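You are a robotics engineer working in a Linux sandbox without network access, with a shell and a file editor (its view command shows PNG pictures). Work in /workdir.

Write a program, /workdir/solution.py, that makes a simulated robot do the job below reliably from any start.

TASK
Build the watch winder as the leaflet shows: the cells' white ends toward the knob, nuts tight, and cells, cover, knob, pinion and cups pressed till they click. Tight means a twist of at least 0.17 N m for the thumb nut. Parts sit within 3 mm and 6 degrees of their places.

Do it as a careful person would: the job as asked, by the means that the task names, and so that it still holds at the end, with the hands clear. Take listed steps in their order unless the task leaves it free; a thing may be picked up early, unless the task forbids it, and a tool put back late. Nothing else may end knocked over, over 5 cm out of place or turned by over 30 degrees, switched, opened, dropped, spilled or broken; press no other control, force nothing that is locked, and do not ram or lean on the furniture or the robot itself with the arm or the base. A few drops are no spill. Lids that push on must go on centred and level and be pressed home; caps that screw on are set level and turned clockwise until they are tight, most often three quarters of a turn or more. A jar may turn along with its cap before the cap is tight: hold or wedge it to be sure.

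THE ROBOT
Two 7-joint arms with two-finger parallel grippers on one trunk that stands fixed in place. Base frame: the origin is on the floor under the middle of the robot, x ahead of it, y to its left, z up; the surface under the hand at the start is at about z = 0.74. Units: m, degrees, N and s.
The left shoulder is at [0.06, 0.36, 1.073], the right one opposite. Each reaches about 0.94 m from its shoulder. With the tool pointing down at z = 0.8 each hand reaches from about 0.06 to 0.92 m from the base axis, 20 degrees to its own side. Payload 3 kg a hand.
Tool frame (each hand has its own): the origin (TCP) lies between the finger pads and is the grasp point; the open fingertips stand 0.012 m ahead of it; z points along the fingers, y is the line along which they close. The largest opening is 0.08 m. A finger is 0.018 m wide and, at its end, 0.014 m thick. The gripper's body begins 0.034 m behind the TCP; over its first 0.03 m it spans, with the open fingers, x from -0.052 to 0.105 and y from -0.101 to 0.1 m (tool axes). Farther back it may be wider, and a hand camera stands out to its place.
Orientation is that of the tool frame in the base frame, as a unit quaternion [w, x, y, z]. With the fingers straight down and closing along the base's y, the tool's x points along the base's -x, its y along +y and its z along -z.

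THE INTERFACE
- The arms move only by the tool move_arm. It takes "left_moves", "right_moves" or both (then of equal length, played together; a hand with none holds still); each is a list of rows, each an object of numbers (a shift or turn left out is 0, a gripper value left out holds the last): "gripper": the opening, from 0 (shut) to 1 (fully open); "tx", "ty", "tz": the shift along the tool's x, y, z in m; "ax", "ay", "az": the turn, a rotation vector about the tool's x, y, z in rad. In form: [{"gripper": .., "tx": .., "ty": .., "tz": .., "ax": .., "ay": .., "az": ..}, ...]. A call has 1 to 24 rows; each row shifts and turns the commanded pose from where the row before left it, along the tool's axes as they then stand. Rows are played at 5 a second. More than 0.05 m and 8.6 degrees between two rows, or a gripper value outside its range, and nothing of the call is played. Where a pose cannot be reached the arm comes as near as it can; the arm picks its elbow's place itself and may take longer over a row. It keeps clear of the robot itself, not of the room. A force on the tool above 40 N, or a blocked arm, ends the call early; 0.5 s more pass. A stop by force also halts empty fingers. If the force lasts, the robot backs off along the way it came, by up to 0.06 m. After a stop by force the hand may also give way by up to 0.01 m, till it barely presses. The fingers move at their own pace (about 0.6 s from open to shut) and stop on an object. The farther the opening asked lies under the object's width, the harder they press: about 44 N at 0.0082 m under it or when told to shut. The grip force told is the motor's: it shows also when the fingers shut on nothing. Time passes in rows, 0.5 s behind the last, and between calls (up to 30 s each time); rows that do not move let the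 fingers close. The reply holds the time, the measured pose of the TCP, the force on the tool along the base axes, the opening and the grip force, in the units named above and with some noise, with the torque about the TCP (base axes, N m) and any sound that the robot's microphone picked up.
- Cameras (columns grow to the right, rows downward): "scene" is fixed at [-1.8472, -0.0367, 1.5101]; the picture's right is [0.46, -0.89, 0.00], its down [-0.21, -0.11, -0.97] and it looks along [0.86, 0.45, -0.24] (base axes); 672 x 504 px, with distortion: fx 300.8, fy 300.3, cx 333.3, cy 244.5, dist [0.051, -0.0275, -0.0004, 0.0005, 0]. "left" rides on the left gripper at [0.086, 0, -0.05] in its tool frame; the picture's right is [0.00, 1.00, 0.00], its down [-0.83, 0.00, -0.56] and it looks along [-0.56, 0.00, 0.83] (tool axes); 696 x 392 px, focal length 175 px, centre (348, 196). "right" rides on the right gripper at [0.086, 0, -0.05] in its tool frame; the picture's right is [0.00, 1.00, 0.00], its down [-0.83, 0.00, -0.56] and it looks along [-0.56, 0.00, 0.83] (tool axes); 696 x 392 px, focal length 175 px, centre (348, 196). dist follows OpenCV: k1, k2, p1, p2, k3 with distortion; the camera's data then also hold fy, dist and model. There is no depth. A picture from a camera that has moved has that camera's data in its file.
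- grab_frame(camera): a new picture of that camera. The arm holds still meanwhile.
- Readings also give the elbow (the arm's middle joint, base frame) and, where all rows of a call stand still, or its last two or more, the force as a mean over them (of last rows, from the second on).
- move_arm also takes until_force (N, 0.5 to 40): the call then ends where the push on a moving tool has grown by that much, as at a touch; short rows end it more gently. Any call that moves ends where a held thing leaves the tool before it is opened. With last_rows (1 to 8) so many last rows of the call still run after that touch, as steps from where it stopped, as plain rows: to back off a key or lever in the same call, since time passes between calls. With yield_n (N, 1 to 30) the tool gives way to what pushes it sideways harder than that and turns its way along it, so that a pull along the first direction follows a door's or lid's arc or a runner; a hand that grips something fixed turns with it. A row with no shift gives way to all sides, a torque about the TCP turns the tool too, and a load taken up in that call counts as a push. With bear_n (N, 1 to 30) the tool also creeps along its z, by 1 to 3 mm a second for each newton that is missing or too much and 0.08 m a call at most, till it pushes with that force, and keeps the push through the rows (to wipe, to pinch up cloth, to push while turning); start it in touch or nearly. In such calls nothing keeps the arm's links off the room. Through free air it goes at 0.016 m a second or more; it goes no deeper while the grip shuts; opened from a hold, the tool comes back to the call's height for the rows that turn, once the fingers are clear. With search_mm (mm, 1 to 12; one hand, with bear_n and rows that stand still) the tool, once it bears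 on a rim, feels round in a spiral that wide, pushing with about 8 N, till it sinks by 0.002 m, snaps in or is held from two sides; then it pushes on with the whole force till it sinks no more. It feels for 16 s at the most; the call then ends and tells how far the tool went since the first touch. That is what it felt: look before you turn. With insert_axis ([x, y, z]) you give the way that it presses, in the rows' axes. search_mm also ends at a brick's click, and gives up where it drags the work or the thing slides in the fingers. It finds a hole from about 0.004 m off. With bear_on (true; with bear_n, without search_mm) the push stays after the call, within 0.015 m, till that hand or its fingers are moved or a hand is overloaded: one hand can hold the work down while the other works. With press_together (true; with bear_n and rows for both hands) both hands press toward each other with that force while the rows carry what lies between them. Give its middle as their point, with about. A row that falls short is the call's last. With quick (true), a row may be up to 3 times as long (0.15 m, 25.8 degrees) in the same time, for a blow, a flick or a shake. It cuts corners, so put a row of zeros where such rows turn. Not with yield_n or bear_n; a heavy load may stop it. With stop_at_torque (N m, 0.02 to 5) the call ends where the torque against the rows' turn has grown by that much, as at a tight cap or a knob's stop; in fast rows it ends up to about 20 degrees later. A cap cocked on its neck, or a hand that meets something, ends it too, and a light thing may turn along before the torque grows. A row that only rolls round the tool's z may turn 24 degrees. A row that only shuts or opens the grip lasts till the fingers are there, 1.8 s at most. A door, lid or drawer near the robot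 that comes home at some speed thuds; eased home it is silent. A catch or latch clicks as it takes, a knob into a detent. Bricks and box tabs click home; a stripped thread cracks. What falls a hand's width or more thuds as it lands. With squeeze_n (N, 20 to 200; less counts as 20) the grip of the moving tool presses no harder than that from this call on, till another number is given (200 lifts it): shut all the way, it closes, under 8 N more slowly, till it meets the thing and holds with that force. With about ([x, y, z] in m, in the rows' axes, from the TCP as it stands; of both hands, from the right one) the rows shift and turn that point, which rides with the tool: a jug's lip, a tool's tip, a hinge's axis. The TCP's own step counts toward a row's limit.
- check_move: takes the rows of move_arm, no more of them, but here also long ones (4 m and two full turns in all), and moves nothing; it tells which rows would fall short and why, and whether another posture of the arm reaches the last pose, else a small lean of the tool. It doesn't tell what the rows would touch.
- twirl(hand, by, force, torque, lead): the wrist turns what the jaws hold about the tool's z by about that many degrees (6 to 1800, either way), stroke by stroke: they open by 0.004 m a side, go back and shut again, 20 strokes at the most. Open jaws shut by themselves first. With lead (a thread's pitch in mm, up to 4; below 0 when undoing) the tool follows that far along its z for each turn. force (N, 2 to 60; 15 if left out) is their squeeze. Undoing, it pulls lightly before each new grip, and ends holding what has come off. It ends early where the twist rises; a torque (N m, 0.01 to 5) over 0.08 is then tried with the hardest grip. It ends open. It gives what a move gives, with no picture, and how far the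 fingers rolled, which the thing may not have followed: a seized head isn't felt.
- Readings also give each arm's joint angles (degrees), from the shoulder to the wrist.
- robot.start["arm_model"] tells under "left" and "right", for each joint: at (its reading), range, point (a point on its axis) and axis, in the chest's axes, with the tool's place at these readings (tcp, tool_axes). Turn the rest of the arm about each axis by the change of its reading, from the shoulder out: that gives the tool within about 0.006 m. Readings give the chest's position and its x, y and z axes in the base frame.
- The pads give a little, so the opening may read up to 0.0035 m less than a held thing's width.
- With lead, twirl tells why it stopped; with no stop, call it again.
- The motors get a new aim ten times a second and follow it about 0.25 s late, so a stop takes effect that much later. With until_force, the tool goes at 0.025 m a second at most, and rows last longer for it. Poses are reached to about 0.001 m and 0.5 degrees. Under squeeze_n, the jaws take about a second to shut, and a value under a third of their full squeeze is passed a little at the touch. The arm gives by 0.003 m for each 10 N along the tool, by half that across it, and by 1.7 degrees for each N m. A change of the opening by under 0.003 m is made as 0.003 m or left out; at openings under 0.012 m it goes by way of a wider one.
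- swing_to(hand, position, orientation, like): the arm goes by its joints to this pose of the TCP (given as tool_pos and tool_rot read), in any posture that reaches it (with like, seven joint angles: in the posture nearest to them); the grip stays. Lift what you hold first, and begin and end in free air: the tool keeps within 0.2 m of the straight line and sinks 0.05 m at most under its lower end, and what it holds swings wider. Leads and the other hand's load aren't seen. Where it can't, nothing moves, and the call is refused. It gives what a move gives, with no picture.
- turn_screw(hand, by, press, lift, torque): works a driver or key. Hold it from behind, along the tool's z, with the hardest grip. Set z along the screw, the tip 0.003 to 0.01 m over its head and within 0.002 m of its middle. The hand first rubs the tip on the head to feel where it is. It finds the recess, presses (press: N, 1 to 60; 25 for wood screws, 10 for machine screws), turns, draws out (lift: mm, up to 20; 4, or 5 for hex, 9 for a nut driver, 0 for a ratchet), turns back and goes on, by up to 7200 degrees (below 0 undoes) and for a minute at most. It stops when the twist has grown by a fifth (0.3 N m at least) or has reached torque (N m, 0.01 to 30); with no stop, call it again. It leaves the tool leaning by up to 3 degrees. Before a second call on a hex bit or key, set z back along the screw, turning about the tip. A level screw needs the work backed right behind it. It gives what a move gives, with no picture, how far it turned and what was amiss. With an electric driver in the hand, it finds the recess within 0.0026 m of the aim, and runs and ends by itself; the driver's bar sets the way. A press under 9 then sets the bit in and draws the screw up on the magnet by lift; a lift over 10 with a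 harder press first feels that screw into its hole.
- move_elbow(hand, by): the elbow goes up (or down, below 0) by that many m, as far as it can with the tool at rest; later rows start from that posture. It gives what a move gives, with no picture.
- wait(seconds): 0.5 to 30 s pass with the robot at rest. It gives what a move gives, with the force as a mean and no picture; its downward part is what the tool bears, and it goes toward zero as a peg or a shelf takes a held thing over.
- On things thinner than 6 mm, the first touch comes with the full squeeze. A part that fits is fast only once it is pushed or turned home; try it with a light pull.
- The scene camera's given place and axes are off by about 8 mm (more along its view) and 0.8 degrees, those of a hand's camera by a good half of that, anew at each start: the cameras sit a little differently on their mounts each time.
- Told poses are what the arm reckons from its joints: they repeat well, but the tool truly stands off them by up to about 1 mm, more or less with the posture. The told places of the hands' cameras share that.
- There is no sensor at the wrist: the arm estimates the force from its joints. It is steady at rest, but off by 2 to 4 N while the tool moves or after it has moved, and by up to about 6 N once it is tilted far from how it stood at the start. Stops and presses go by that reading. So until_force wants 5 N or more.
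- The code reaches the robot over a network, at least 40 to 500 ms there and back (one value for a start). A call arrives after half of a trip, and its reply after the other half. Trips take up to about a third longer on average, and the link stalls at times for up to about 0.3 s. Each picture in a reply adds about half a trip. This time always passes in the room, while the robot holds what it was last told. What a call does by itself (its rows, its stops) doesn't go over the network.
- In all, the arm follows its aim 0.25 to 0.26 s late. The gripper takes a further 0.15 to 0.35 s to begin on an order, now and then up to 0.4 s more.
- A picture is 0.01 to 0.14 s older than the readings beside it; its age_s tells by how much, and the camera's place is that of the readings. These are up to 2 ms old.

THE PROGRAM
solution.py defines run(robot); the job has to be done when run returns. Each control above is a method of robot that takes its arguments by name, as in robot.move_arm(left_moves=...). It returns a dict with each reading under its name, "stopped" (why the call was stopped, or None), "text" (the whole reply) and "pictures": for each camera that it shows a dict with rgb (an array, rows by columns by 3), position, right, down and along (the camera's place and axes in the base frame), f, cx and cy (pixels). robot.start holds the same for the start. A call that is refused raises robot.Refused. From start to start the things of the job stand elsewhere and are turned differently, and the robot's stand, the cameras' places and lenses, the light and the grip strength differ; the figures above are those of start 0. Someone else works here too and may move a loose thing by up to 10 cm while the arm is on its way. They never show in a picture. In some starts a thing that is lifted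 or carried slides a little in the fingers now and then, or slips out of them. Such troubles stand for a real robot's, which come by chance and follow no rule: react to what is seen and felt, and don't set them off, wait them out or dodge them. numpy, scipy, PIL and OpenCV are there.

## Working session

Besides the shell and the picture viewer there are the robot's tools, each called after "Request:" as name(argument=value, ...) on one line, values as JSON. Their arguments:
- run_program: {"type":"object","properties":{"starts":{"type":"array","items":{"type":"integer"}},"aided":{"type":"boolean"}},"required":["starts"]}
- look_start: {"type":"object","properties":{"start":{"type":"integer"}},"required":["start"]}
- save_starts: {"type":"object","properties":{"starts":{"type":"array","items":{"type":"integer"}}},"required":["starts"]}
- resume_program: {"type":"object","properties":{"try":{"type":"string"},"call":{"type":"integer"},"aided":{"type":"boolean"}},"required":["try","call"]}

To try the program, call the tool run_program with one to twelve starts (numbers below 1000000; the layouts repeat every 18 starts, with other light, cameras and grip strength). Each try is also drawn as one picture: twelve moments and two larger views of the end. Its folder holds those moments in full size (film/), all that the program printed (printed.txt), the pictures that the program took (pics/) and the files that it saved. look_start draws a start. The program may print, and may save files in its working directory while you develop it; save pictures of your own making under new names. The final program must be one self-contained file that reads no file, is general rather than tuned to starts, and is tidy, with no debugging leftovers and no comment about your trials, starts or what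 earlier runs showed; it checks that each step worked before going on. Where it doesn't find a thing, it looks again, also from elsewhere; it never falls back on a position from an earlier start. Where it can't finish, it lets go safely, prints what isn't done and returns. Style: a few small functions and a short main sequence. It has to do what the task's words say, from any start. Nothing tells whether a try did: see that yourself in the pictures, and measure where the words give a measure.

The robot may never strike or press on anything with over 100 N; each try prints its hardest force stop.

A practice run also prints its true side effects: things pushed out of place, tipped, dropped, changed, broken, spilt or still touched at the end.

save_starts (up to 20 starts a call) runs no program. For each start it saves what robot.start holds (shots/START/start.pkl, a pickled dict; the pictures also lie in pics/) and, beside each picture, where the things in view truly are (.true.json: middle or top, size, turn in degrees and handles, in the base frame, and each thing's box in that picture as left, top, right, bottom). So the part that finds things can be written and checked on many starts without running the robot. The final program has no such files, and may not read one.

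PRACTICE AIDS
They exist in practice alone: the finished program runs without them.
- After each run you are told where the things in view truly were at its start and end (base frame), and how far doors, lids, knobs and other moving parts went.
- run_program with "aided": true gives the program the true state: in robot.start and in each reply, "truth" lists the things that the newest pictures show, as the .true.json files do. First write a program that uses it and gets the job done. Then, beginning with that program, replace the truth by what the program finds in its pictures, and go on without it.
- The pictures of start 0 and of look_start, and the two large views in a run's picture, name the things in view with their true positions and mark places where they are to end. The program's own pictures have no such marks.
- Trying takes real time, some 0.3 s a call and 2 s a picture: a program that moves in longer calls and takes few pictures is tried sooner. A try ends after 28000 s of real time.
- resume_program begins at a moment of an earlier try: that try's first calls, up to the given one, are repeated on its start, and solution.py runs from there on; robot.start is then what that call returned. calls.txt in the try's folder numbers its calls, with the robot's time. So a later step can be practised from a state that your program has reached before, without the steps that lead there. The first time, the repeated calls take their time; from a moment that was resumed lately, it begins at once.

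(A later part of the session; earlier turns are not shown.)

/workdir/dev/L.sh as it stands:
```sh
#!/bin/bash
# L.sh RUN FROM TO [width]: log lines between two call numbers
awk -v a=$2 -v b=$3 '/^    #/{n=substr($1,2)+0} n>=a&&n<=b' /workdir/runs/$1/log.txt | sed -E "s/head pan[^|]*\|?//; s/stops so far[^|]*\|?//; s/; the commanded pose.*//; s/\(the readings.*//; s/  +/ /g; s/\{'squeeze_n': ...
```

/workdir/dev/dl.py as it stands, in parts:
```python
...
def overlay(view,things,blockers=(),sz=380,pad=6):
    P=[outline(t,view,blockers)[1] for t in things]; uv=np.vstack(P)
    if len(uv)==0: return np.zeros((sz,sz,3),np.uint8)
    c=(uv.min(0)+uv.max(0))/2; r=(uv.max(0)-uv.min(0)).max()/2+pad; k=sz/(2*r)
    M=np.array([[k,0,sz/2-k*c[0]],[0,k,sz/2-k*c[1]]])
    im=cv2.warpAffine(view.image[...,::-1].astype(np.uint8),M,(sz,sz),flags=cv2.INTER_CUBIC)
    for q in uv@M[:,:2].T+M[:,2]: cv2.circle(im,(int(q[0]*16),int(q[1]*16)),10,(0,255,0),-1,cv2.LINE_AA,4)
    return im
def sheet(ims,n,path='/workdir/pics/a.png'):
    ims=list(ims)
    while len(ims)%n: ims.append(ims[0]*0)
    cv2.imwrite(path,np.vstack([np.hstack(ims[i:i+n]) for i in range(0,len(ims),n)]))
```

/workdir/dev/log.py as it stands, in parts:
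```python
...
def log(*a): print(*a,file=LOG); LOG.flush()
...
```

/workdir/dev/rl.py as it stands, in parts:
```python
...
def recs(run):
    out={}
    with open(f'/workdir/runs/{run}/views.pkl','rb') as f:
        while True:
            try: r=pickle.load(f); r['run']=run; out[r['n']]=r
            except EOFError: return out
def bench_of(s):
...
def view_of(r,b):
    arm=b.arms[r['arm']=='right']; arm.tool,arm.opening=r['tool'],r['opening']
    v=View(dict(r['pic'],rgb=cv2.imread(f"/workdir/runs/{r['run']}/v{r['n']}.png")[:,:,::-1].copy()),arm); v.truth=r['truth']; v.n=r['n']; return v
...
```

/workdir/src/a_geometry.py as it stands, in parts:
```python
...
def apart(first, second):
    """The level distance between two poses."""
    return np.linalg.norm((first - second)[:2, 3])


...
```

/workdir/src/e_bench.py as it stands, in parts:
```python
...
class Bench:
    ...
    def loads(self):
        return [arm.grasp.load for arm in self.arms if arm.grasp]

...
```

```bash
cd /workdir && cat > dev/ev.sh <<'E'
#!/bin/bash
# ev.sh RUN FROM TO: events without the moves
awk -v a=${2:-0} -v b=${3:-99999} '/^    #/{n=substr($1,2)+0; next} n>=a&&n<=b{print n":"$0}' /workdir/runs/$1/log.txt | grep -vE 'straighten|base moved [01]\.|: approach|: mount' | sed -E "s/  +/ /g; s/ 740\. 0\. 0\.//; s/ click False//; s/\[ /[/g" | cut -c1-${4:-150}
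E
chmod +x dev/ev.sh; dev/ev.sh 028_start0 0 400 260 | head -40; echo; dev/ev.sh 028_start14 335 362
```

```text
35: stock [738. -92.4 -3.6] 4 of 19 bridge[528. -29.] cover[501. 378.] cup[638. -456.] cup[590. -224.]
58: stock [734.5 -91. -3.4] 19 of 19 bridge[523. -37.] cover[494. 376.] cup[635. -456.] cup[586. -224.] large gear[615. 145.] large gear[862. 377.] gold watch[724. -333.] silver watch[790. -220.] cell[735. 134.] cell[785. 375.] motor[567. 404.] thumb nut[831. 
58: drag [734.5 -91. -3.4] [694.5 -71. 740. 0. 0. -53.4]
69: feel(0,) h 1.4 off [-0. 0.4]
84:FIT 0 cell call 84 clock 148 real 271
90: there True cell [736. 133.9 -6.5] agree 0.93 true [-1. -0. 0.] h 14 dyaw -0 tilt 0
104: hold agree 0.80 [2.1 -0.1 -1.8] [-1.2 0.7 -0.1] true [-0.3 0.2 -0.4] h 15 dyaw 0 tilt 0
110: feel() h 9.5 off [-0.6 -0.5]
111: bear(8, 6){'search_mm': 3} h 3.7 off [-0.7 0.5]
112: bear(28, 14) h -0.7 off [-0.1 0.2] click True
114:FIT 1 cell call 114 clock 191 real 344
120: there True cell [784.2 374.5 -128.9] agree 0.98 true [-0.1 0.9 0. ] h 14 dyaw -0 tilt 0
131: FAKE left the tool cell [721.3 171.5 790.8 -0.2 0.2 -94. ]
131: !fit: the cell was dropped
164: stock [695.4 -70.9 -53.3] 18 of 18 bridge[523. -37.] cover[494. 376.] cup[635. -456.] cup[586. -224.] large gear[615. 145.] large gear[861. 376.] gold watch[724. -332.] silver watch[790. -220.] motor[568. 403.] thumb nut[831. -282.] thumb nut[691. -258.] 
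164:FIT 1 cell call 164 clock 256 real 438
166: there False cell [741.6 237.3 75.1] agree 0.81 true [-1.4 0.2 0. ] h 14 dyaw 180 tilt 1
171: there False cell [744.8 249. 74.6] agree 0.70 true [-13.5 0.3 0. ] h 14 dyaw -180 tilt 1
174: there False cell [741.9 237.4 74.9] agree 0.78 true [-1.6 0.5 0. ] h 14 dyaw -180 tilt 1
179: there False cell [744.7 248.6 74.6] agree 0.70 true [-13.2 0.2 0. ] h 14 dyaw -180 tilt 1
185: there False cell [741.6 237.5 75. ] agree 0.79 true [-1.6 0.2 0. ] h 14 dyaw 180 tilt 1
191: there False cell [744.9 248.7 74.6] agree 0.72 true [-13.3 0.4 0. ] h 14 dyaw -180 tilt 1
197: there False cell [741.7 237.3 74.9] agree 0.78 true [-1.4 0.3 0. ] h 14 dyaw -180 tilt 1
203: there False cell [744.9 248.7 74.7] agree 0.72 true [-13.3 0.4 0. ] h 14 dyaw -180 tilt 1
209: there False cell [741.8 237.3 75.2] agree 0.80 true [-1.5 0.5 0. ] h 14 dyaw 180 tilt 1
215: there False cell [744.8 248.8 74.6] agree 0.71 true [-13.3 0.2 0. ] h 14 dyaw -180 tilt 1
221: there False cell [741.3 237.4 75.1] agree 0.77 true [-1.5 -0.1 0. ] h 14 dyaw 180 tilt 1
227: there False cell [744.9 248.6 74.8] agree 0.72 true [-13.1 0.4 0. ] h 14 dyaw -180 tilt 1
227: !fit: the cell could not be taken up
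262: stock [695.5 -71. -53.3] 18 of 18 bridge[524. -37.] cover[494. 375.] cup[635. -456.] cup[586. -224.] large gear[616. 145.] large gear[861. 376.] gold watch[724. -332.] silver watch[790. -221.] motor[568. 403.] thumb nut[831. -283.] thumb nut[692. -259.] p
262:FIT 1 cell call 262 clock 374 real 604
267: there False cell [744.8 248.7 75. ] agree 0.70 true [-13.2 0.4 0. ] h 14 dyaw -180 tilt 1
270: there False cell [741.8 237.2 75. ] agree 0.84 true [-1.4 0.4 0. ] h 14 dyaw -180 tilt 1
275: there False cell [744.8 248.6 74.9] agree 0.72 true [-13.1 0.4 0. ] h 14 dyaw -180 tilt 1
281: there False cell [741.5 237.3 75.1] agree 0.83 true [-1.4 0.1 0. ] h 14 dyaw 180 tilt 1
287: there False cell [744.9 248.9 74.5] agree 0.67 true [-13.4 0.4 0. ] h 14 dyaw -180 tilt 1
293: there True cell [744.7 248.5 74.6] agree 0.71 true [-13.1 0.2 0. ] h 14 dyaw -180 tilt 1
307: hold agree 0.64 [2.3 -0.3 -1.3] [-1.3 1.3 -0.3] true [-13. -0.6 -1.1] h 15 dyaw -180 tilt 1
313: feel() h 10.7 off [-0.3 -0.2]
314: bear(8, 6){'search_mm': 3} h 5.3 off [1.4 0.2]

343: hold agree 0.96 [0.1 0. 0.4] [0. -0.4 0.1] true [-0.2 0.6 -0. ] h 21 dyaw 0 tilt 0
349: feel() h 13.4 off [-0.7 -0.7]
350: bear(8, 6){'search_mm': 3} h 6.5 off [-0.7 -2.8]
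351: bear(28, 14) h 6.5 off [-0.4 -2.9]
360: feel() h 9.4 off [-0. -0.4]
361: bear(30, 20) h 1.6 off [-0.3 -0.7] click True
362:FIT 4 motor call 362 clock 569 real 893
```

```bash
cd /workdir/dev && cat > o13.py <<'E'
from rl import *
# o13.py run n kind ... : overlays of the believed things of a kind in views
a=sys.argv[1:]; ims=[]
for run,n,k in zip(a[0::3],a[1::3],a[2::3]):
    run='028_start'+run if run.isdigit() else run; R=recs(run); ns=sorted(R); n=max(x for x in ns if x<=int(n)); nx=ns[min(ns.index(n)+1,len(ns)-1)]
    b=bench_of(R[n]['state']); v=view_of(R[n],b); c=[t for t in [*b.loose,*b.loads()] if t.kind.name.replace(' ','')==k]
    t=min(c,key=lambda t:apart(t.pose,v.tool)); im=overlay(v,[t],sz=290,pad=22); cv2.putText(im,f"{run[9:]} {n} {k} {t.kind.tilt}",(2,12),0,0.45,(0,255,255)); ims.append(im)
sheet(ims,4)
E
./ev.sh 028_start10 150 420 110| head -40;  ./ev.sh 028_start16 150 330 110 | head -30; python3 o13.py 0 171 cell 0 174 cell 8 645 thumbnut 8 635 spacer
```

```text
160: hold agree 0.58 [2.4 -0.3 0.4] [-0.7 1.5 -0.3] true [-1. -0.1 -5.8] h 21 dyaw -0 tilt 42
166: feel() h 3.1 off [-0.2 -0.5]
167: bear(28, 14) h -1.7 off [-0. -0.3] click True
169:FIT 1 cell call 169 clock 366 real 547
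175: there True cell [486. 73.1 102. ] agree 0.88 true [0.9 -0.2 0. ] h 14 dyaw 0 tilt 0
184: set_down cell [480. 65. 120.]
189: feel() h 0.4 off [0.1 -0.2] click True
195: there False cell [474.5 62.4 119.6] agree 0.91 true [0.2 -0.7 -3. ] h 20 dyaw 0 tilt 50
204: there True cell [475.2 62.2 119.9] agree 0.85 true [0.8 -0.2 -3. ] h 20 dyaw 0 tilt 50
218: hold agree 0.60 [1.9 0.7 -1.8] [-0.3 0.7 0. ] true [0.9 -0.3 -3.1] h 20 dyaw -0 tilt 50
220: feel() h 4.6 off [-0. 0.1]
221: bear(28, 14) h -0.3 off [-0. -0.2] click True
223:FIT 2 knob call 223 clock 467 real 695
229: there True knob [381.9 -526.7 0. ] agree 0.56 no truth
243: hold agree 0.71 [-0.1 1.2 0.3] [-0.7 -1.1 0. ] no truth
249: feel() h 8.5 off [0.1 -0.3]
250: bear(8, 6){'search_mm': 3} h 0.7 off [0.1 1.5]
251: bear(14, 14) h 0.3 off [0.3 1.7]
260: feel() h 2.0 off [0.5 0.1]
261: bear(30, 20) h 0.5 off [0.4 0.3] click True
262:FIT 3 cover call 262 clock 539 real 830
269: there True cover [632.3 282.2 18.2] agree 0.90 true [-0.3 -0.1 0. ] h 21 dyaw -0 tilt 0
280: !fit: the cover slipped out of the fingers
309: stock [524.5 -129.1 -90. ] 16 of 16 bridge[357. -198.] cup[701. -184.] cup[664. -381.] large gear[358. 24
309:FIT 3 cover call 309 clock 624 real 955
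314: there True cover [606.1 163.2 148.3] agree 0.86 true [0.5 -0.6 0. ] h 21 dyaw -0 tilt 180
327: hold agree 0.83 [-0.5 0.3 0.3] [0.2 0.6 0.2] true [-0.1 0.2 0.6] h 21 dyaw 0 tilt 180
333: feel() h 17.4 off [0.6 -0.2]
334: bear(8, 6){'search_mm': 3} h 16.7 off [4.2 1.7]
334: !fit: the cover does not go in
335: set_down cover [600. 170. 120.]
340: feel() h -0.1 off [0.6 -0.2]
376: stock [524.4 -129.4 -90. ] 16 of 16 bridge[357. -198.] cup[701. -184.] cup[664. -381.] large gear[358. 24
376:FIT 3 cover call 376 clock 764 real 1170
381: there True cover [600.6 169.7 119.8] agree 0.93 no truth
390: hold agree 0.81 [0.2 -0.1 2.4] [0.1 0.6 0.2] true [0.3 0.2 -1.9] h 21 dyaw 0 tilt 180
396: feel() h 16.4 off [0.9 0.3]
397: bear(8, 6){'search_mm': 3} h 16.5 off [5.4 1.3]
397: !fit: the cover does not go in
398: set_down cover [600. 170. 120.]
152: hold agree 0.84 [1.5 -0.1 -1.5] [1.1 0.9 -0. ] true [0.9 -0.1 -2.3] h 19 dyaw 0 tilt 56
158: feel() h 4.8 off [0.6 0.6]
159: bear(28, 14) h -1.5 off [0.6 -0. ] click True
162:FIT 2 knob call 162 clock 244 real 402
169: there True knob [685.9 -360.5 0. ] agree 0.82 true [0.1 -0.5 0. ] h 16 dyaw 0 tilt 0
180: FAKE left the tool knob [615.8 -191.8 822.2 -0.2 -0. 20.3]
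180: !fit: the knob was dropped
214: stock [511.2 -135.3 81.3] 17 of 17 bridge[374. -53.] cover[506. 286.] cup[440. -439.] cup[310. -306.] lar
214:FIT 2 knob call 214 clock 322 real 515
220: there True knob#2 [662.6 -284.4 0. ] agree 0.81 true [0.4 -0.6 0. ] h 16 dyaw 0 tilt 180
229: set_down knob [675. -310. 0.]
234: feel() h 0.1 off [-0.4 0.3] click True
242: there False knob#1 [674.6 -307.5 1.1] agree 0.32 true [0.4 -2.5 0. ] h 16 dyaw 75 tilt 180
245: there False knob#1 [674.8 -316. 0.6] agree 0.46 true [0.3 6. 0. ] h 16 dyaw 75 tilt 180
247: there False knob#1 [674.1 -307.5 -171.9] agree 0.64 true [-0.6 2.6 0. ] h 16 dyaw -112 tilt 180
253: there False knob [674.6 -310.7 0. ] agree 0.47 true [0.4 0.7 0. ] h 16 dyaw 0 tilt 180
260: there True knob [675.6 -308.2 0. ] agree 0.59 true [-0.6 -1.8 0. ] h 16 dyaw 0 tilt 180
274: hold agree 0.65 [0.9 -0.4 -0.7] [0.7 3.6 0. ] true [-0.9 -1.5 0.1] h 16 dyaw 0 tilt 180
280: feel() h 10.8 off [0.2 0.5]
281: bear(8, 6){'search_mm': 3} h 8.4 off [0.9 2.9]
281: !fit: the knob does not go in
282: set_down knob [675. -310. 0.]
287: feel() h -2.6 off [0.4 0.3]
321: stock [511.1 -135.1 81.3] 17 of 17 bridge[374. -53.] cover[506. 286.] cup[440. -439.] cup[310. -306.] lar
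321:FIT 2 knob call 321 clock 495 real 800
327: there True knob [674.9 -310.3 0. ] agree 0.65 true [-0.9 -1.7 0. ] h 16 dyaw 0 tilt 180
```

View /workdir/pics/a.png

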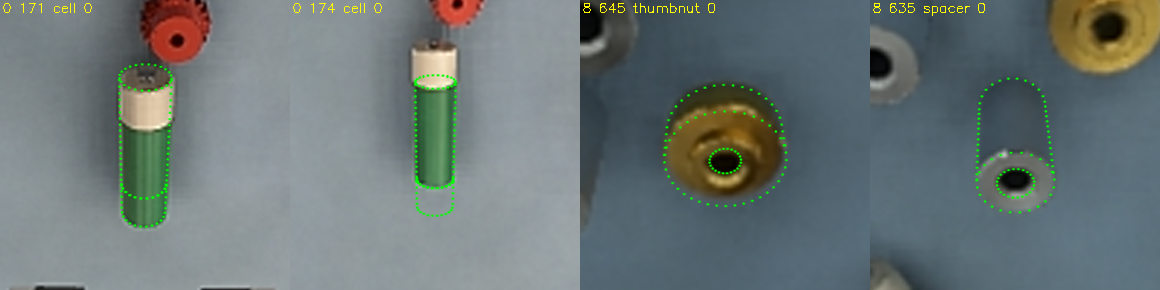

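```bash
cd /workdir && for s in 2 10 11 14; do n=$(grep -E '#.*left the tool' runs/028_start$s/log.txt | awk '{print substr($1,2)}' | head -1); echo "start $s"; dev/L.sh 028_start$s $((n-3)) $n 130 | sed -E 's/ j \[[^]]*\]//'; done; echo; for d in runs/028_*; do awk '/left the tool/{if($0~/FAKE/){w=$0; sub(/.*tool /,"",w); gsub(/ +/," ",w); split(w,p,"]"); w="fake " substr(p[1],1,32)} else w="natural"; on=1} on&&/there/&&/true/{k=$3 $4; print w, "->", substr(k,1,14), $(NF-4),$(NF-1),$NF; on=0}' $d/log.txt | sed "s/^/${d:14} /"; done; grep -E 'base moved' runs/028_start16/log.txt | head -12 | cut -c1-100
```

```text
start 2
 #615 867.6 l 1 [757.4 16.8 762.2] yaw -74.7 lean 0.2 F [0, 1, 1] w 15.2 g 43.1 
 #616 868.8 l 3 [757.7 17. 782.6] yaw -74.7 lean 0.3 F [-1, 2, -1] w 15.2 g 43.1 
 #617 869.8 l 2 [757.2 17.1 840.4] yaw -74.7 lean 0.1 F [0, 1, -2] w 15.2 g 43.4 
 #618 870.9 l 10 [710.4 14.1 844.8] yaw -78.6 lean 0.2 F [-1, 2, 0] w 0.0 g 32.8 stopped in row 4
 !fit: the large gear slipped out of the fingers
start 10
 #277 562.7 l 1 [631.8 282.7 759.3] yaw 17.9 lean 0.3 F [3, 0, 1] w 27.3 g 42.5 
 #278 564.5 l 3 [631.7 282. 779.6] yaw 17.9 lean 0.4 F [1, 1, 0] w 27.3 g 41.8 
 #279 565.6 l 1 [631.4 282.4 809.8] yaw 17.9 lean 0.3 F [1, 1, -1] w 27.3 g 42.3 
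 #280 569.7 l 24 [560.1 74.5 817. ] yaw -36.1 lean 0.0 F [2, 0, -2] w 0.0 g 32.0 stopped in row 15 
 !fit: the cover slipped out of the fingers
start 11
 #1114 1904.4 l 1 [690.5 215. 751.8] yaw -59.7 lean 0.0 F [5, 3, 12] w 41.4 g 0.1 
 #1115 1905.8 l 1 [689.6 214.6 751.9] yaw -59.7 lean 0.0 F [3, 2, 14] w 31.4 g 33.0 
 #1116 1907.2 l 3 [688.5 214.2 766.4] yaw -59.7 lean 0.0 F [3, 0, -5] w 31.4 g 32.7 
 set_down bridge [765. 245. 740. 0. 0. 120.]
 #1117 1908.3 l 1 [688. 214.6 802.6] yaw -59.7 lean 0.0 F [5, 0, 3] w 0.0 g 16.5 stopped in row
 !set_down: the bridge slipped out of the fingers
 !fit: the bridge slipped out of the fingers
start 14
 #100 175.7 l 1 [896.6 306.6 755.9] yaw -30.1 lean 20.2 F [-3, -1, 7] w 49.0 g 41.0 
 #101 176.9 l 3 [895.9 307.1 773.1] yaw -30.2 lean 20.2 F [-2, -1, 0] w 49.0 g 40.8 
 set_down cell [ 810. 410. 740. 0. 0. -150.]
 #102 177.9 l 1 [895.4 306.8 806.3] yaw -30.1 lean 20.2 F [-2, 1, -2] w 49.0 g 40.9 
 #103 179.4 l 8 [852.7 358.5 806.1] yaw -45.7 lean 19.6 F [-1, -3, 0] w 5.1 g 0.1 stopped in row 
 !set_down: the cell slipped out of the fingers
 !fit: the cell slipped out of the fingers

0 fake cell [721.3 171.5 790.8 -0.2 0.2 -> cell[741.6 14 tilt 1
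10 fake cell [ 517.9 235.6 759.8 0.2 0.2 -> cell[ 18 tilt 16
10 fake cell [ 508.1 108.8 789.8 -0.3 -0 -> cell[ 20 tilt 42
10 natural -> cover[606.1 21 tilt 180
10 fake cover [599.3 170.9 760.4 0. 0. 1 -> cover[598.3 21 tilt 180
11 fake motor [693.7 97.4 803.7 0.2 0.4  -> motor#1[ 24 tilt 90
11 fake motor [ 661.5 124. 801. 0.4 0.3  -> motor[689.9 38 tilt 0
11 fake large gear [567.7 69.1 821.1 -0. -> largegear 32 tilt 0
11 fake cup [ 569.8 -250. 796.9 -0.1 0.  -> cup[ 27 tilt 0
11 fake cup [ 640. -250.8 802.1 0. 0. -6 -> spacer[398.7 29 tilt 0
11 natural -> spacer#1[ 29 tilt 0
12 fake cell [705. 83.5 807.1 0. 0. 142. -> cell[701.4 20 tilt 31
12 fake knob [ 698.9 -229.2 812.6 -0.1 0 -> knob[ 16 tilt 0
12 fake motor [ 795.4 -160.2 810.9 -0.2  -> motor[ 38 tilt 0
12 fake bridge [705.5 170.6 754.7 -0.2 - -> spacer#1[ 29 tilt 0
12 fake thumb nut [ 734.7 -459.1 789.6 - -> bridge[704.5 6 tilt 0
14 natural -> cell[ 20 tilt 145
14 fake cell [ 811.5 408.1 758.3 -0. 0.2 -> cell[ 20 tilt 132
14 fake cover [707.7 375. 790.8 0. -0.1  -> cover[707.9 21 tilt 0
14 fake large gear [795.3 185.1 759.8 0. -> largegear 32 tilt 0
14 fake spacer [719.7 173.5 803.8 0.2 -0 -> goldwatch 37 tilt 0
14 fake gold watch [ 831.7 -294.3 791.1  -> goldwatch 37 tilt 0
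15 fake cell [727.1 234.9 790.8 0.3 0.1  -> cell[700.8 14 tilt 2
15 fake cover [567.1 194. 820.9 0.1 -0.1 -> cover[549.3 21 tilt 0
15 fake small gear [568.3 140.8 822.1 0. -> smallgear 13 tilt 0
15 fake small gear [542.9 187.8 759.9 0. -> smallgear 13 tilt 0
15 fake large gear [667.3 201. 818.4 0.1 -> largegear 32 tilt 0
15 fake large gear [688.7 264.9 792.5 0. -> largegear 32 tilt 0
15 fake large gear [719.6 311.9 759.8 0. -> largegear 32 tilt 0
15 fake gold watch [ 554.5 -70.1 821.7 0 -> spacer#1[413.2 29 tilt 0
16 fake knob [ 615.8 -191.8 822.2 -0.2 - -> knob#2[ 16 tilt 180
16 fake knob [ 590.2 -119.3 821.2 -0.3 - -> knob[ 16 tilt 180
2 fake knob [ 652.8 -214.7 801.3 -0.6 - -> goldwatch 37 tilt 0
2 fake knob [ 681.7 -323.6 790.5 0.5 0. -> cover[744.6 21 tilt 0
2 fake small gear [660.7 156.6 789.7 0. -> smallgear 13 tilt 0
2 natural -> largegear 32 tilt 0
2 fake bridge [630.7 198. 811.6 -0. 0.3 -> spacer#1[642.7 29 tilt 0
7 fake cup [ 809.5 -218.8 788.2 -0.2 -0 -> cell[543.5 14 tilt 0
7 fake cell [731.5 155.5 807.1 -0.3 0.2 -> cell[748. 17 tilt 14
7 fake large gear [703. 153.5 806.9 0.  -> largegear 32 tilt 0
7 fake spacer [689.8 214.8 790.1 -0.3 0 -> spacer#1[651.6 29 tilt 0
7 fake spacer [ 693.5 -316.8 760.4 0.3  -> spacer#1[637.7 29 tilt 0
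8 fake cell [550. 68.8 795.9 -0.4 -0.2  -> spacer#1[ 29 tilt 0
8 fake thumb nut [539.8 154.5 791. 0.3  -> thumbnut 13 tilt 180
  base moved 0.2 [ 509.7 -114.7   91.5] agree 1.00 true [-0.3 -0.3  0. ] h 70 dyaw 1 tilt 0
  base moved 1.4 [ 509.3 -113.3   91.5] agree 0.93 true [-1.7 -0.7  0. ] h 70 dyaw 1 tilt 0
  base moved 0.5 [ 510.7 -135.    81.3] agree 1.00 true [ 0.  -0.3  0. ] h 70 dyaw -0 tilt 0
  base moved 0.4 [ 510.5 -134.6   81.3] agree 0.99 true [-0.3 -0.6  0. ] h 70 dyaw -0 tilt 0
  base moved 1.0 [ 510.5 -135.6   81.2] agree 0.96 true [ 0.7 -0.4  0. ] h 70 dyaw -0 tilt 0
  base moved 0.5 [ 511.  -135.4   81.3] agree 0.99 true [0.4 0.1 0. ] h 70 dyaw -0 tilt 0
  base moved 1.5 [ 510.5 -136.7   81.2] agree 0.97 true [ 1.8 -0.2  0. ] h 70 dyaw -0 tilt 0
  base moved 1.6 [ 511.2 -135.3   81.3] agree 0.86 true [0.2 0.2 0. ] h 70 dyaw -0 tilt 0
  base moved 0.7 [ 510.5 -135.4   81.2] agree 0.99 true [ 0.4 -0.5  0. ] h 70 dyaw -0 tilt 0
  base moved 0.1 [ 510.6 -135.3   81.2] agree 0.96 true [ 0.4 -0.4  0. ] h 70 dyaw -0 tilt 0
  base moved 0.6 [ 511.1 -135.1   81.3] agree 0.88 true [0.1 0.1 0. ] h 70 dyaw -0 tilt 0
  base moved 0.1 [ 511.2 -135.    81.3] agree 0.89 true [-0.   0.2  0. ] h 70 dyaw -0 tilt 0
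```

```bash
cd /workdir && n=$(grep -B1 -m1 '!fit: the right arm did not' runs/028_start7/log.txt | head -1| awk '{print substr($1,2)}'); dev/L.sh 028_start7 $((n-4)) $((n+16)) 170 | sed -E 's/ F \[.*//'; echo; dev/ev.sh 028_start8 120 480 125 | grep -v stock | head -42
```

```text
135:FIT 1 cell call 135 clock 218 real 379
140: there False spacer#1 [529.7 152.4 -163.1] agree 0.40 true [0.9 -6.2 0. ] h 29 dyaw 177 tilt 0
146: there False spacer#1 [530.9 145.1 -161.2] agree 0.32 true [-0.5 -13.5 0. ] h 29 dyaw 175 tilt 0
149: there False spacer#1 [524.3 150.7 -83.7] agree 0.49 true [-7. 3.5 0. ] h 29 dyaw 98 tilt 0
151: there False spacer#1 [595.6 298.3 172.1] agree 0.33 true [62.7 113. 0. ] h 29 dyaw -41 tilt 0
156: there False spacer#1 [520. 186.8 -128. ] agree 0.36 true [-5.3 -6.6 0. ] h 29 dyaw -101 tilt 0
159: there False spacer#1 [523.6 192.8 -129.2] agree 0.44 true [1.8 -5.7 0. ] h 29 dyaw -100 tilt 0
164: there False spacer#1 [541.1 152.8 135.1] agree 0.44 true [13.6 6.3 0. ] h 29 dyaw -121 tilt 0
167: there False spacer#1 [523.5 147.6 43.1] agree 0.55 true [9.6 5.2 0. ] h 29 dyaw -29 tilt 0
172: there False spacer#1 [554.6 142.8 62.5] agree 0.21 true [0.8 31.5 0. ] h 29 dyaw -49 tilt 0
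178: there False spacer#1 [539.6 162.1 168.6] agree 0.34 true [11.5 6.5 0. ] h 29 dyaw -155 tilt 0
184: there False spacer#1 [520.6 137. 154.3] agree 0.49 true [3.4 -21.7 0. ] h 29 dyaw -140 tilt 0
187: there False spacer#1 [518.3 188.2 40.6] agree 0.53 true [4.2 5.3 0. ] h 29 dyaw 90 tilt 0
187: !fit: the cell could not be taken up
225:FIT 1 cell call 225 clock 354 real 594
230: there False spacer [518.6 195.2 0. ] agree 0.62 true [-0.6 -0.2 0. ] h 29 dyaw 0 tilt 0
236: there False spacer#1 [522.6 189.7 -139.7] agree 0.35 true [0. -7. 0.] h 29 dyaw -89 tilt 0
239: there False spacer#1 [540.3 151. 129.2] agree 0.57 true [13.9 5.8 0. ] h 29 dyaw -115 tilt 0
241: there False spacer#1 [521. 201.6 177.9] agree 0.60 true [2.8 6.7 0. ] h 29 dyaw -47 tilt 0
243: there False spacer#1 [524.4 186.1 106.6] agree 0.53 true [10.4 3.6 0. ] h 29 dyaw 24 tilt 0
245: there False spacer#1 [585.7 269.7 -42.8] agree 0.50 true [1.1 -100.8 0. ] h 29 dyaw 174 tilt 0
250: there True large gear [576.5 91.9 0. ] agree 0.84 true [-0.5 0.1 0. ] h 32 dyaw 0 tilt 0
259: set_down large gear [675. 80. 0.]
264: feel() h -0.0 off [0.5 -0.1]
272: there True thumb nut [386.8 23.2 0. ] agree 0.92 true [-0.8 -0.2 0. ] h 13 dyaw 0 tilt 0
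281: set_down thumb nut [525. 50. 0.]
286: feel() h 0.1 off [0.2 0.5]
294: there True thumb nut [525.5 50.4 0. ] agree 0.89 true [0.5 -0.4 0. ] h 13 dyaw 0 tilt 0
303: set_down thumb nut [585. 95. 0.]
308: feel() h 0.1 off [-0.2 0.2]
316: there True thumb nut [584.9 95.4 0. ] agree 0.93 true [0.1 -0.4 0. ] h 13 dyaw 0 tilt 0
325: set_down thumb nut [540. 155. 0.]
329: !set_down: the left arm did not get where it was sent
329: !fit: the left arm did not get where it was sent
330: set_down thumb nut [585. 95. 0.]
339: feel() h -0.8 off [0.6 0.3]
379:FIT 1 cell call 379 clock 579 real 950
384: there False spacer#1 [522. 189.3 -139.1] agree 0.35 true [-0.7 -6.9 0. ] h 29 dyaw -90 tilt 0
390: there False spacer#1 [530.6 180.8 -143.3] agree 0.37 true [1.6 -18.9 0. ] h 29 dyaw -86 tilt 0
393: there False spacer#1 [525.7 186.3 -143.9] agree 0.43 true [1.1 -11.5 0. ] h 29 dyaw -85 tilt 0
395: there False spacer#1 [528.9 192.4 131.4] agree 0.54 true [9.2 6.4 0. ] h 29 dyaw -0 tilt 0
397: there False spacer#1 [512.1 183.8 -143.4] agree 0.56 true [-11.4 -5.5 0. ] h 29 dyaw -86 tilt 0bash: set_down:: arithmetic syntax error in expression (error token is ":")
```

```bash
cd /workdir; ls; ls src dev; wc -l src/*; cat dev/build.sh
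```

```text
dev
pics
runs
shots
solution.py
src
start0
tools_truth.py
truth_all.txt
dev:
L.sh
build.sh
cal1.py
cal16r.npy
cal2.py
col.pkl
col.py
dl.py
ed.py
efit.py
ev.sh
fd.py
lay_0.pkl
lay_1.pkl
lay_10.pkl
lay_11.pkl
lay_13.pkl
lay_14.pkl
lay_17.pkl
lay_2.pkl
lay_3.pkl
lay_4.pkl
lay_5.pkl
lay_7.pkl
log.py
m2.py
maps.py
meas.py
mounts.pkl
o1.py
o10.py
o11.py
o12.py
o13.py
o2.py
o3.py
o4.py
o5.py
o6.py
o7.py
o8.py
o9.py
p.out
p1.py
plot.py
post.py
q1.py
q2.py
r1.py
rl.py
s1.py
s2.py
s3.py
s4.py
s5.py
s6.py
s7.py
s8.py
s9.py
sm.sh
t1.py
t2.py
t3.py
t4.py
t_stock.py
tri.py
v.py
x0.py
x1.py
x2.py
x3.py
x4.py
x5.py
xlib.py

src:
a_geometry.py
b_parts.py
c_edges.py
c_search.py
d_arm.py
e_bench.py
f_plans.py
g_steps.py
  126 src/a_geometry.py
  163 src/b_parts.py
  117 src/c_edges.py
  147 src/c_search.py
  132 src/d_arm.py
  174 src/e_bench.py
  150 src/f_plans.py
  284 src/g_steps.py
 1293 total
#!/bin/sh
# build.sh [extra files]: solution.py = src + extras
cd /workdir && cat src/*.py "$@" > solution.py && python3 -c "import ast;ast.parse(open('/workdir/solution.py').read())" && wc -l solution.py
```

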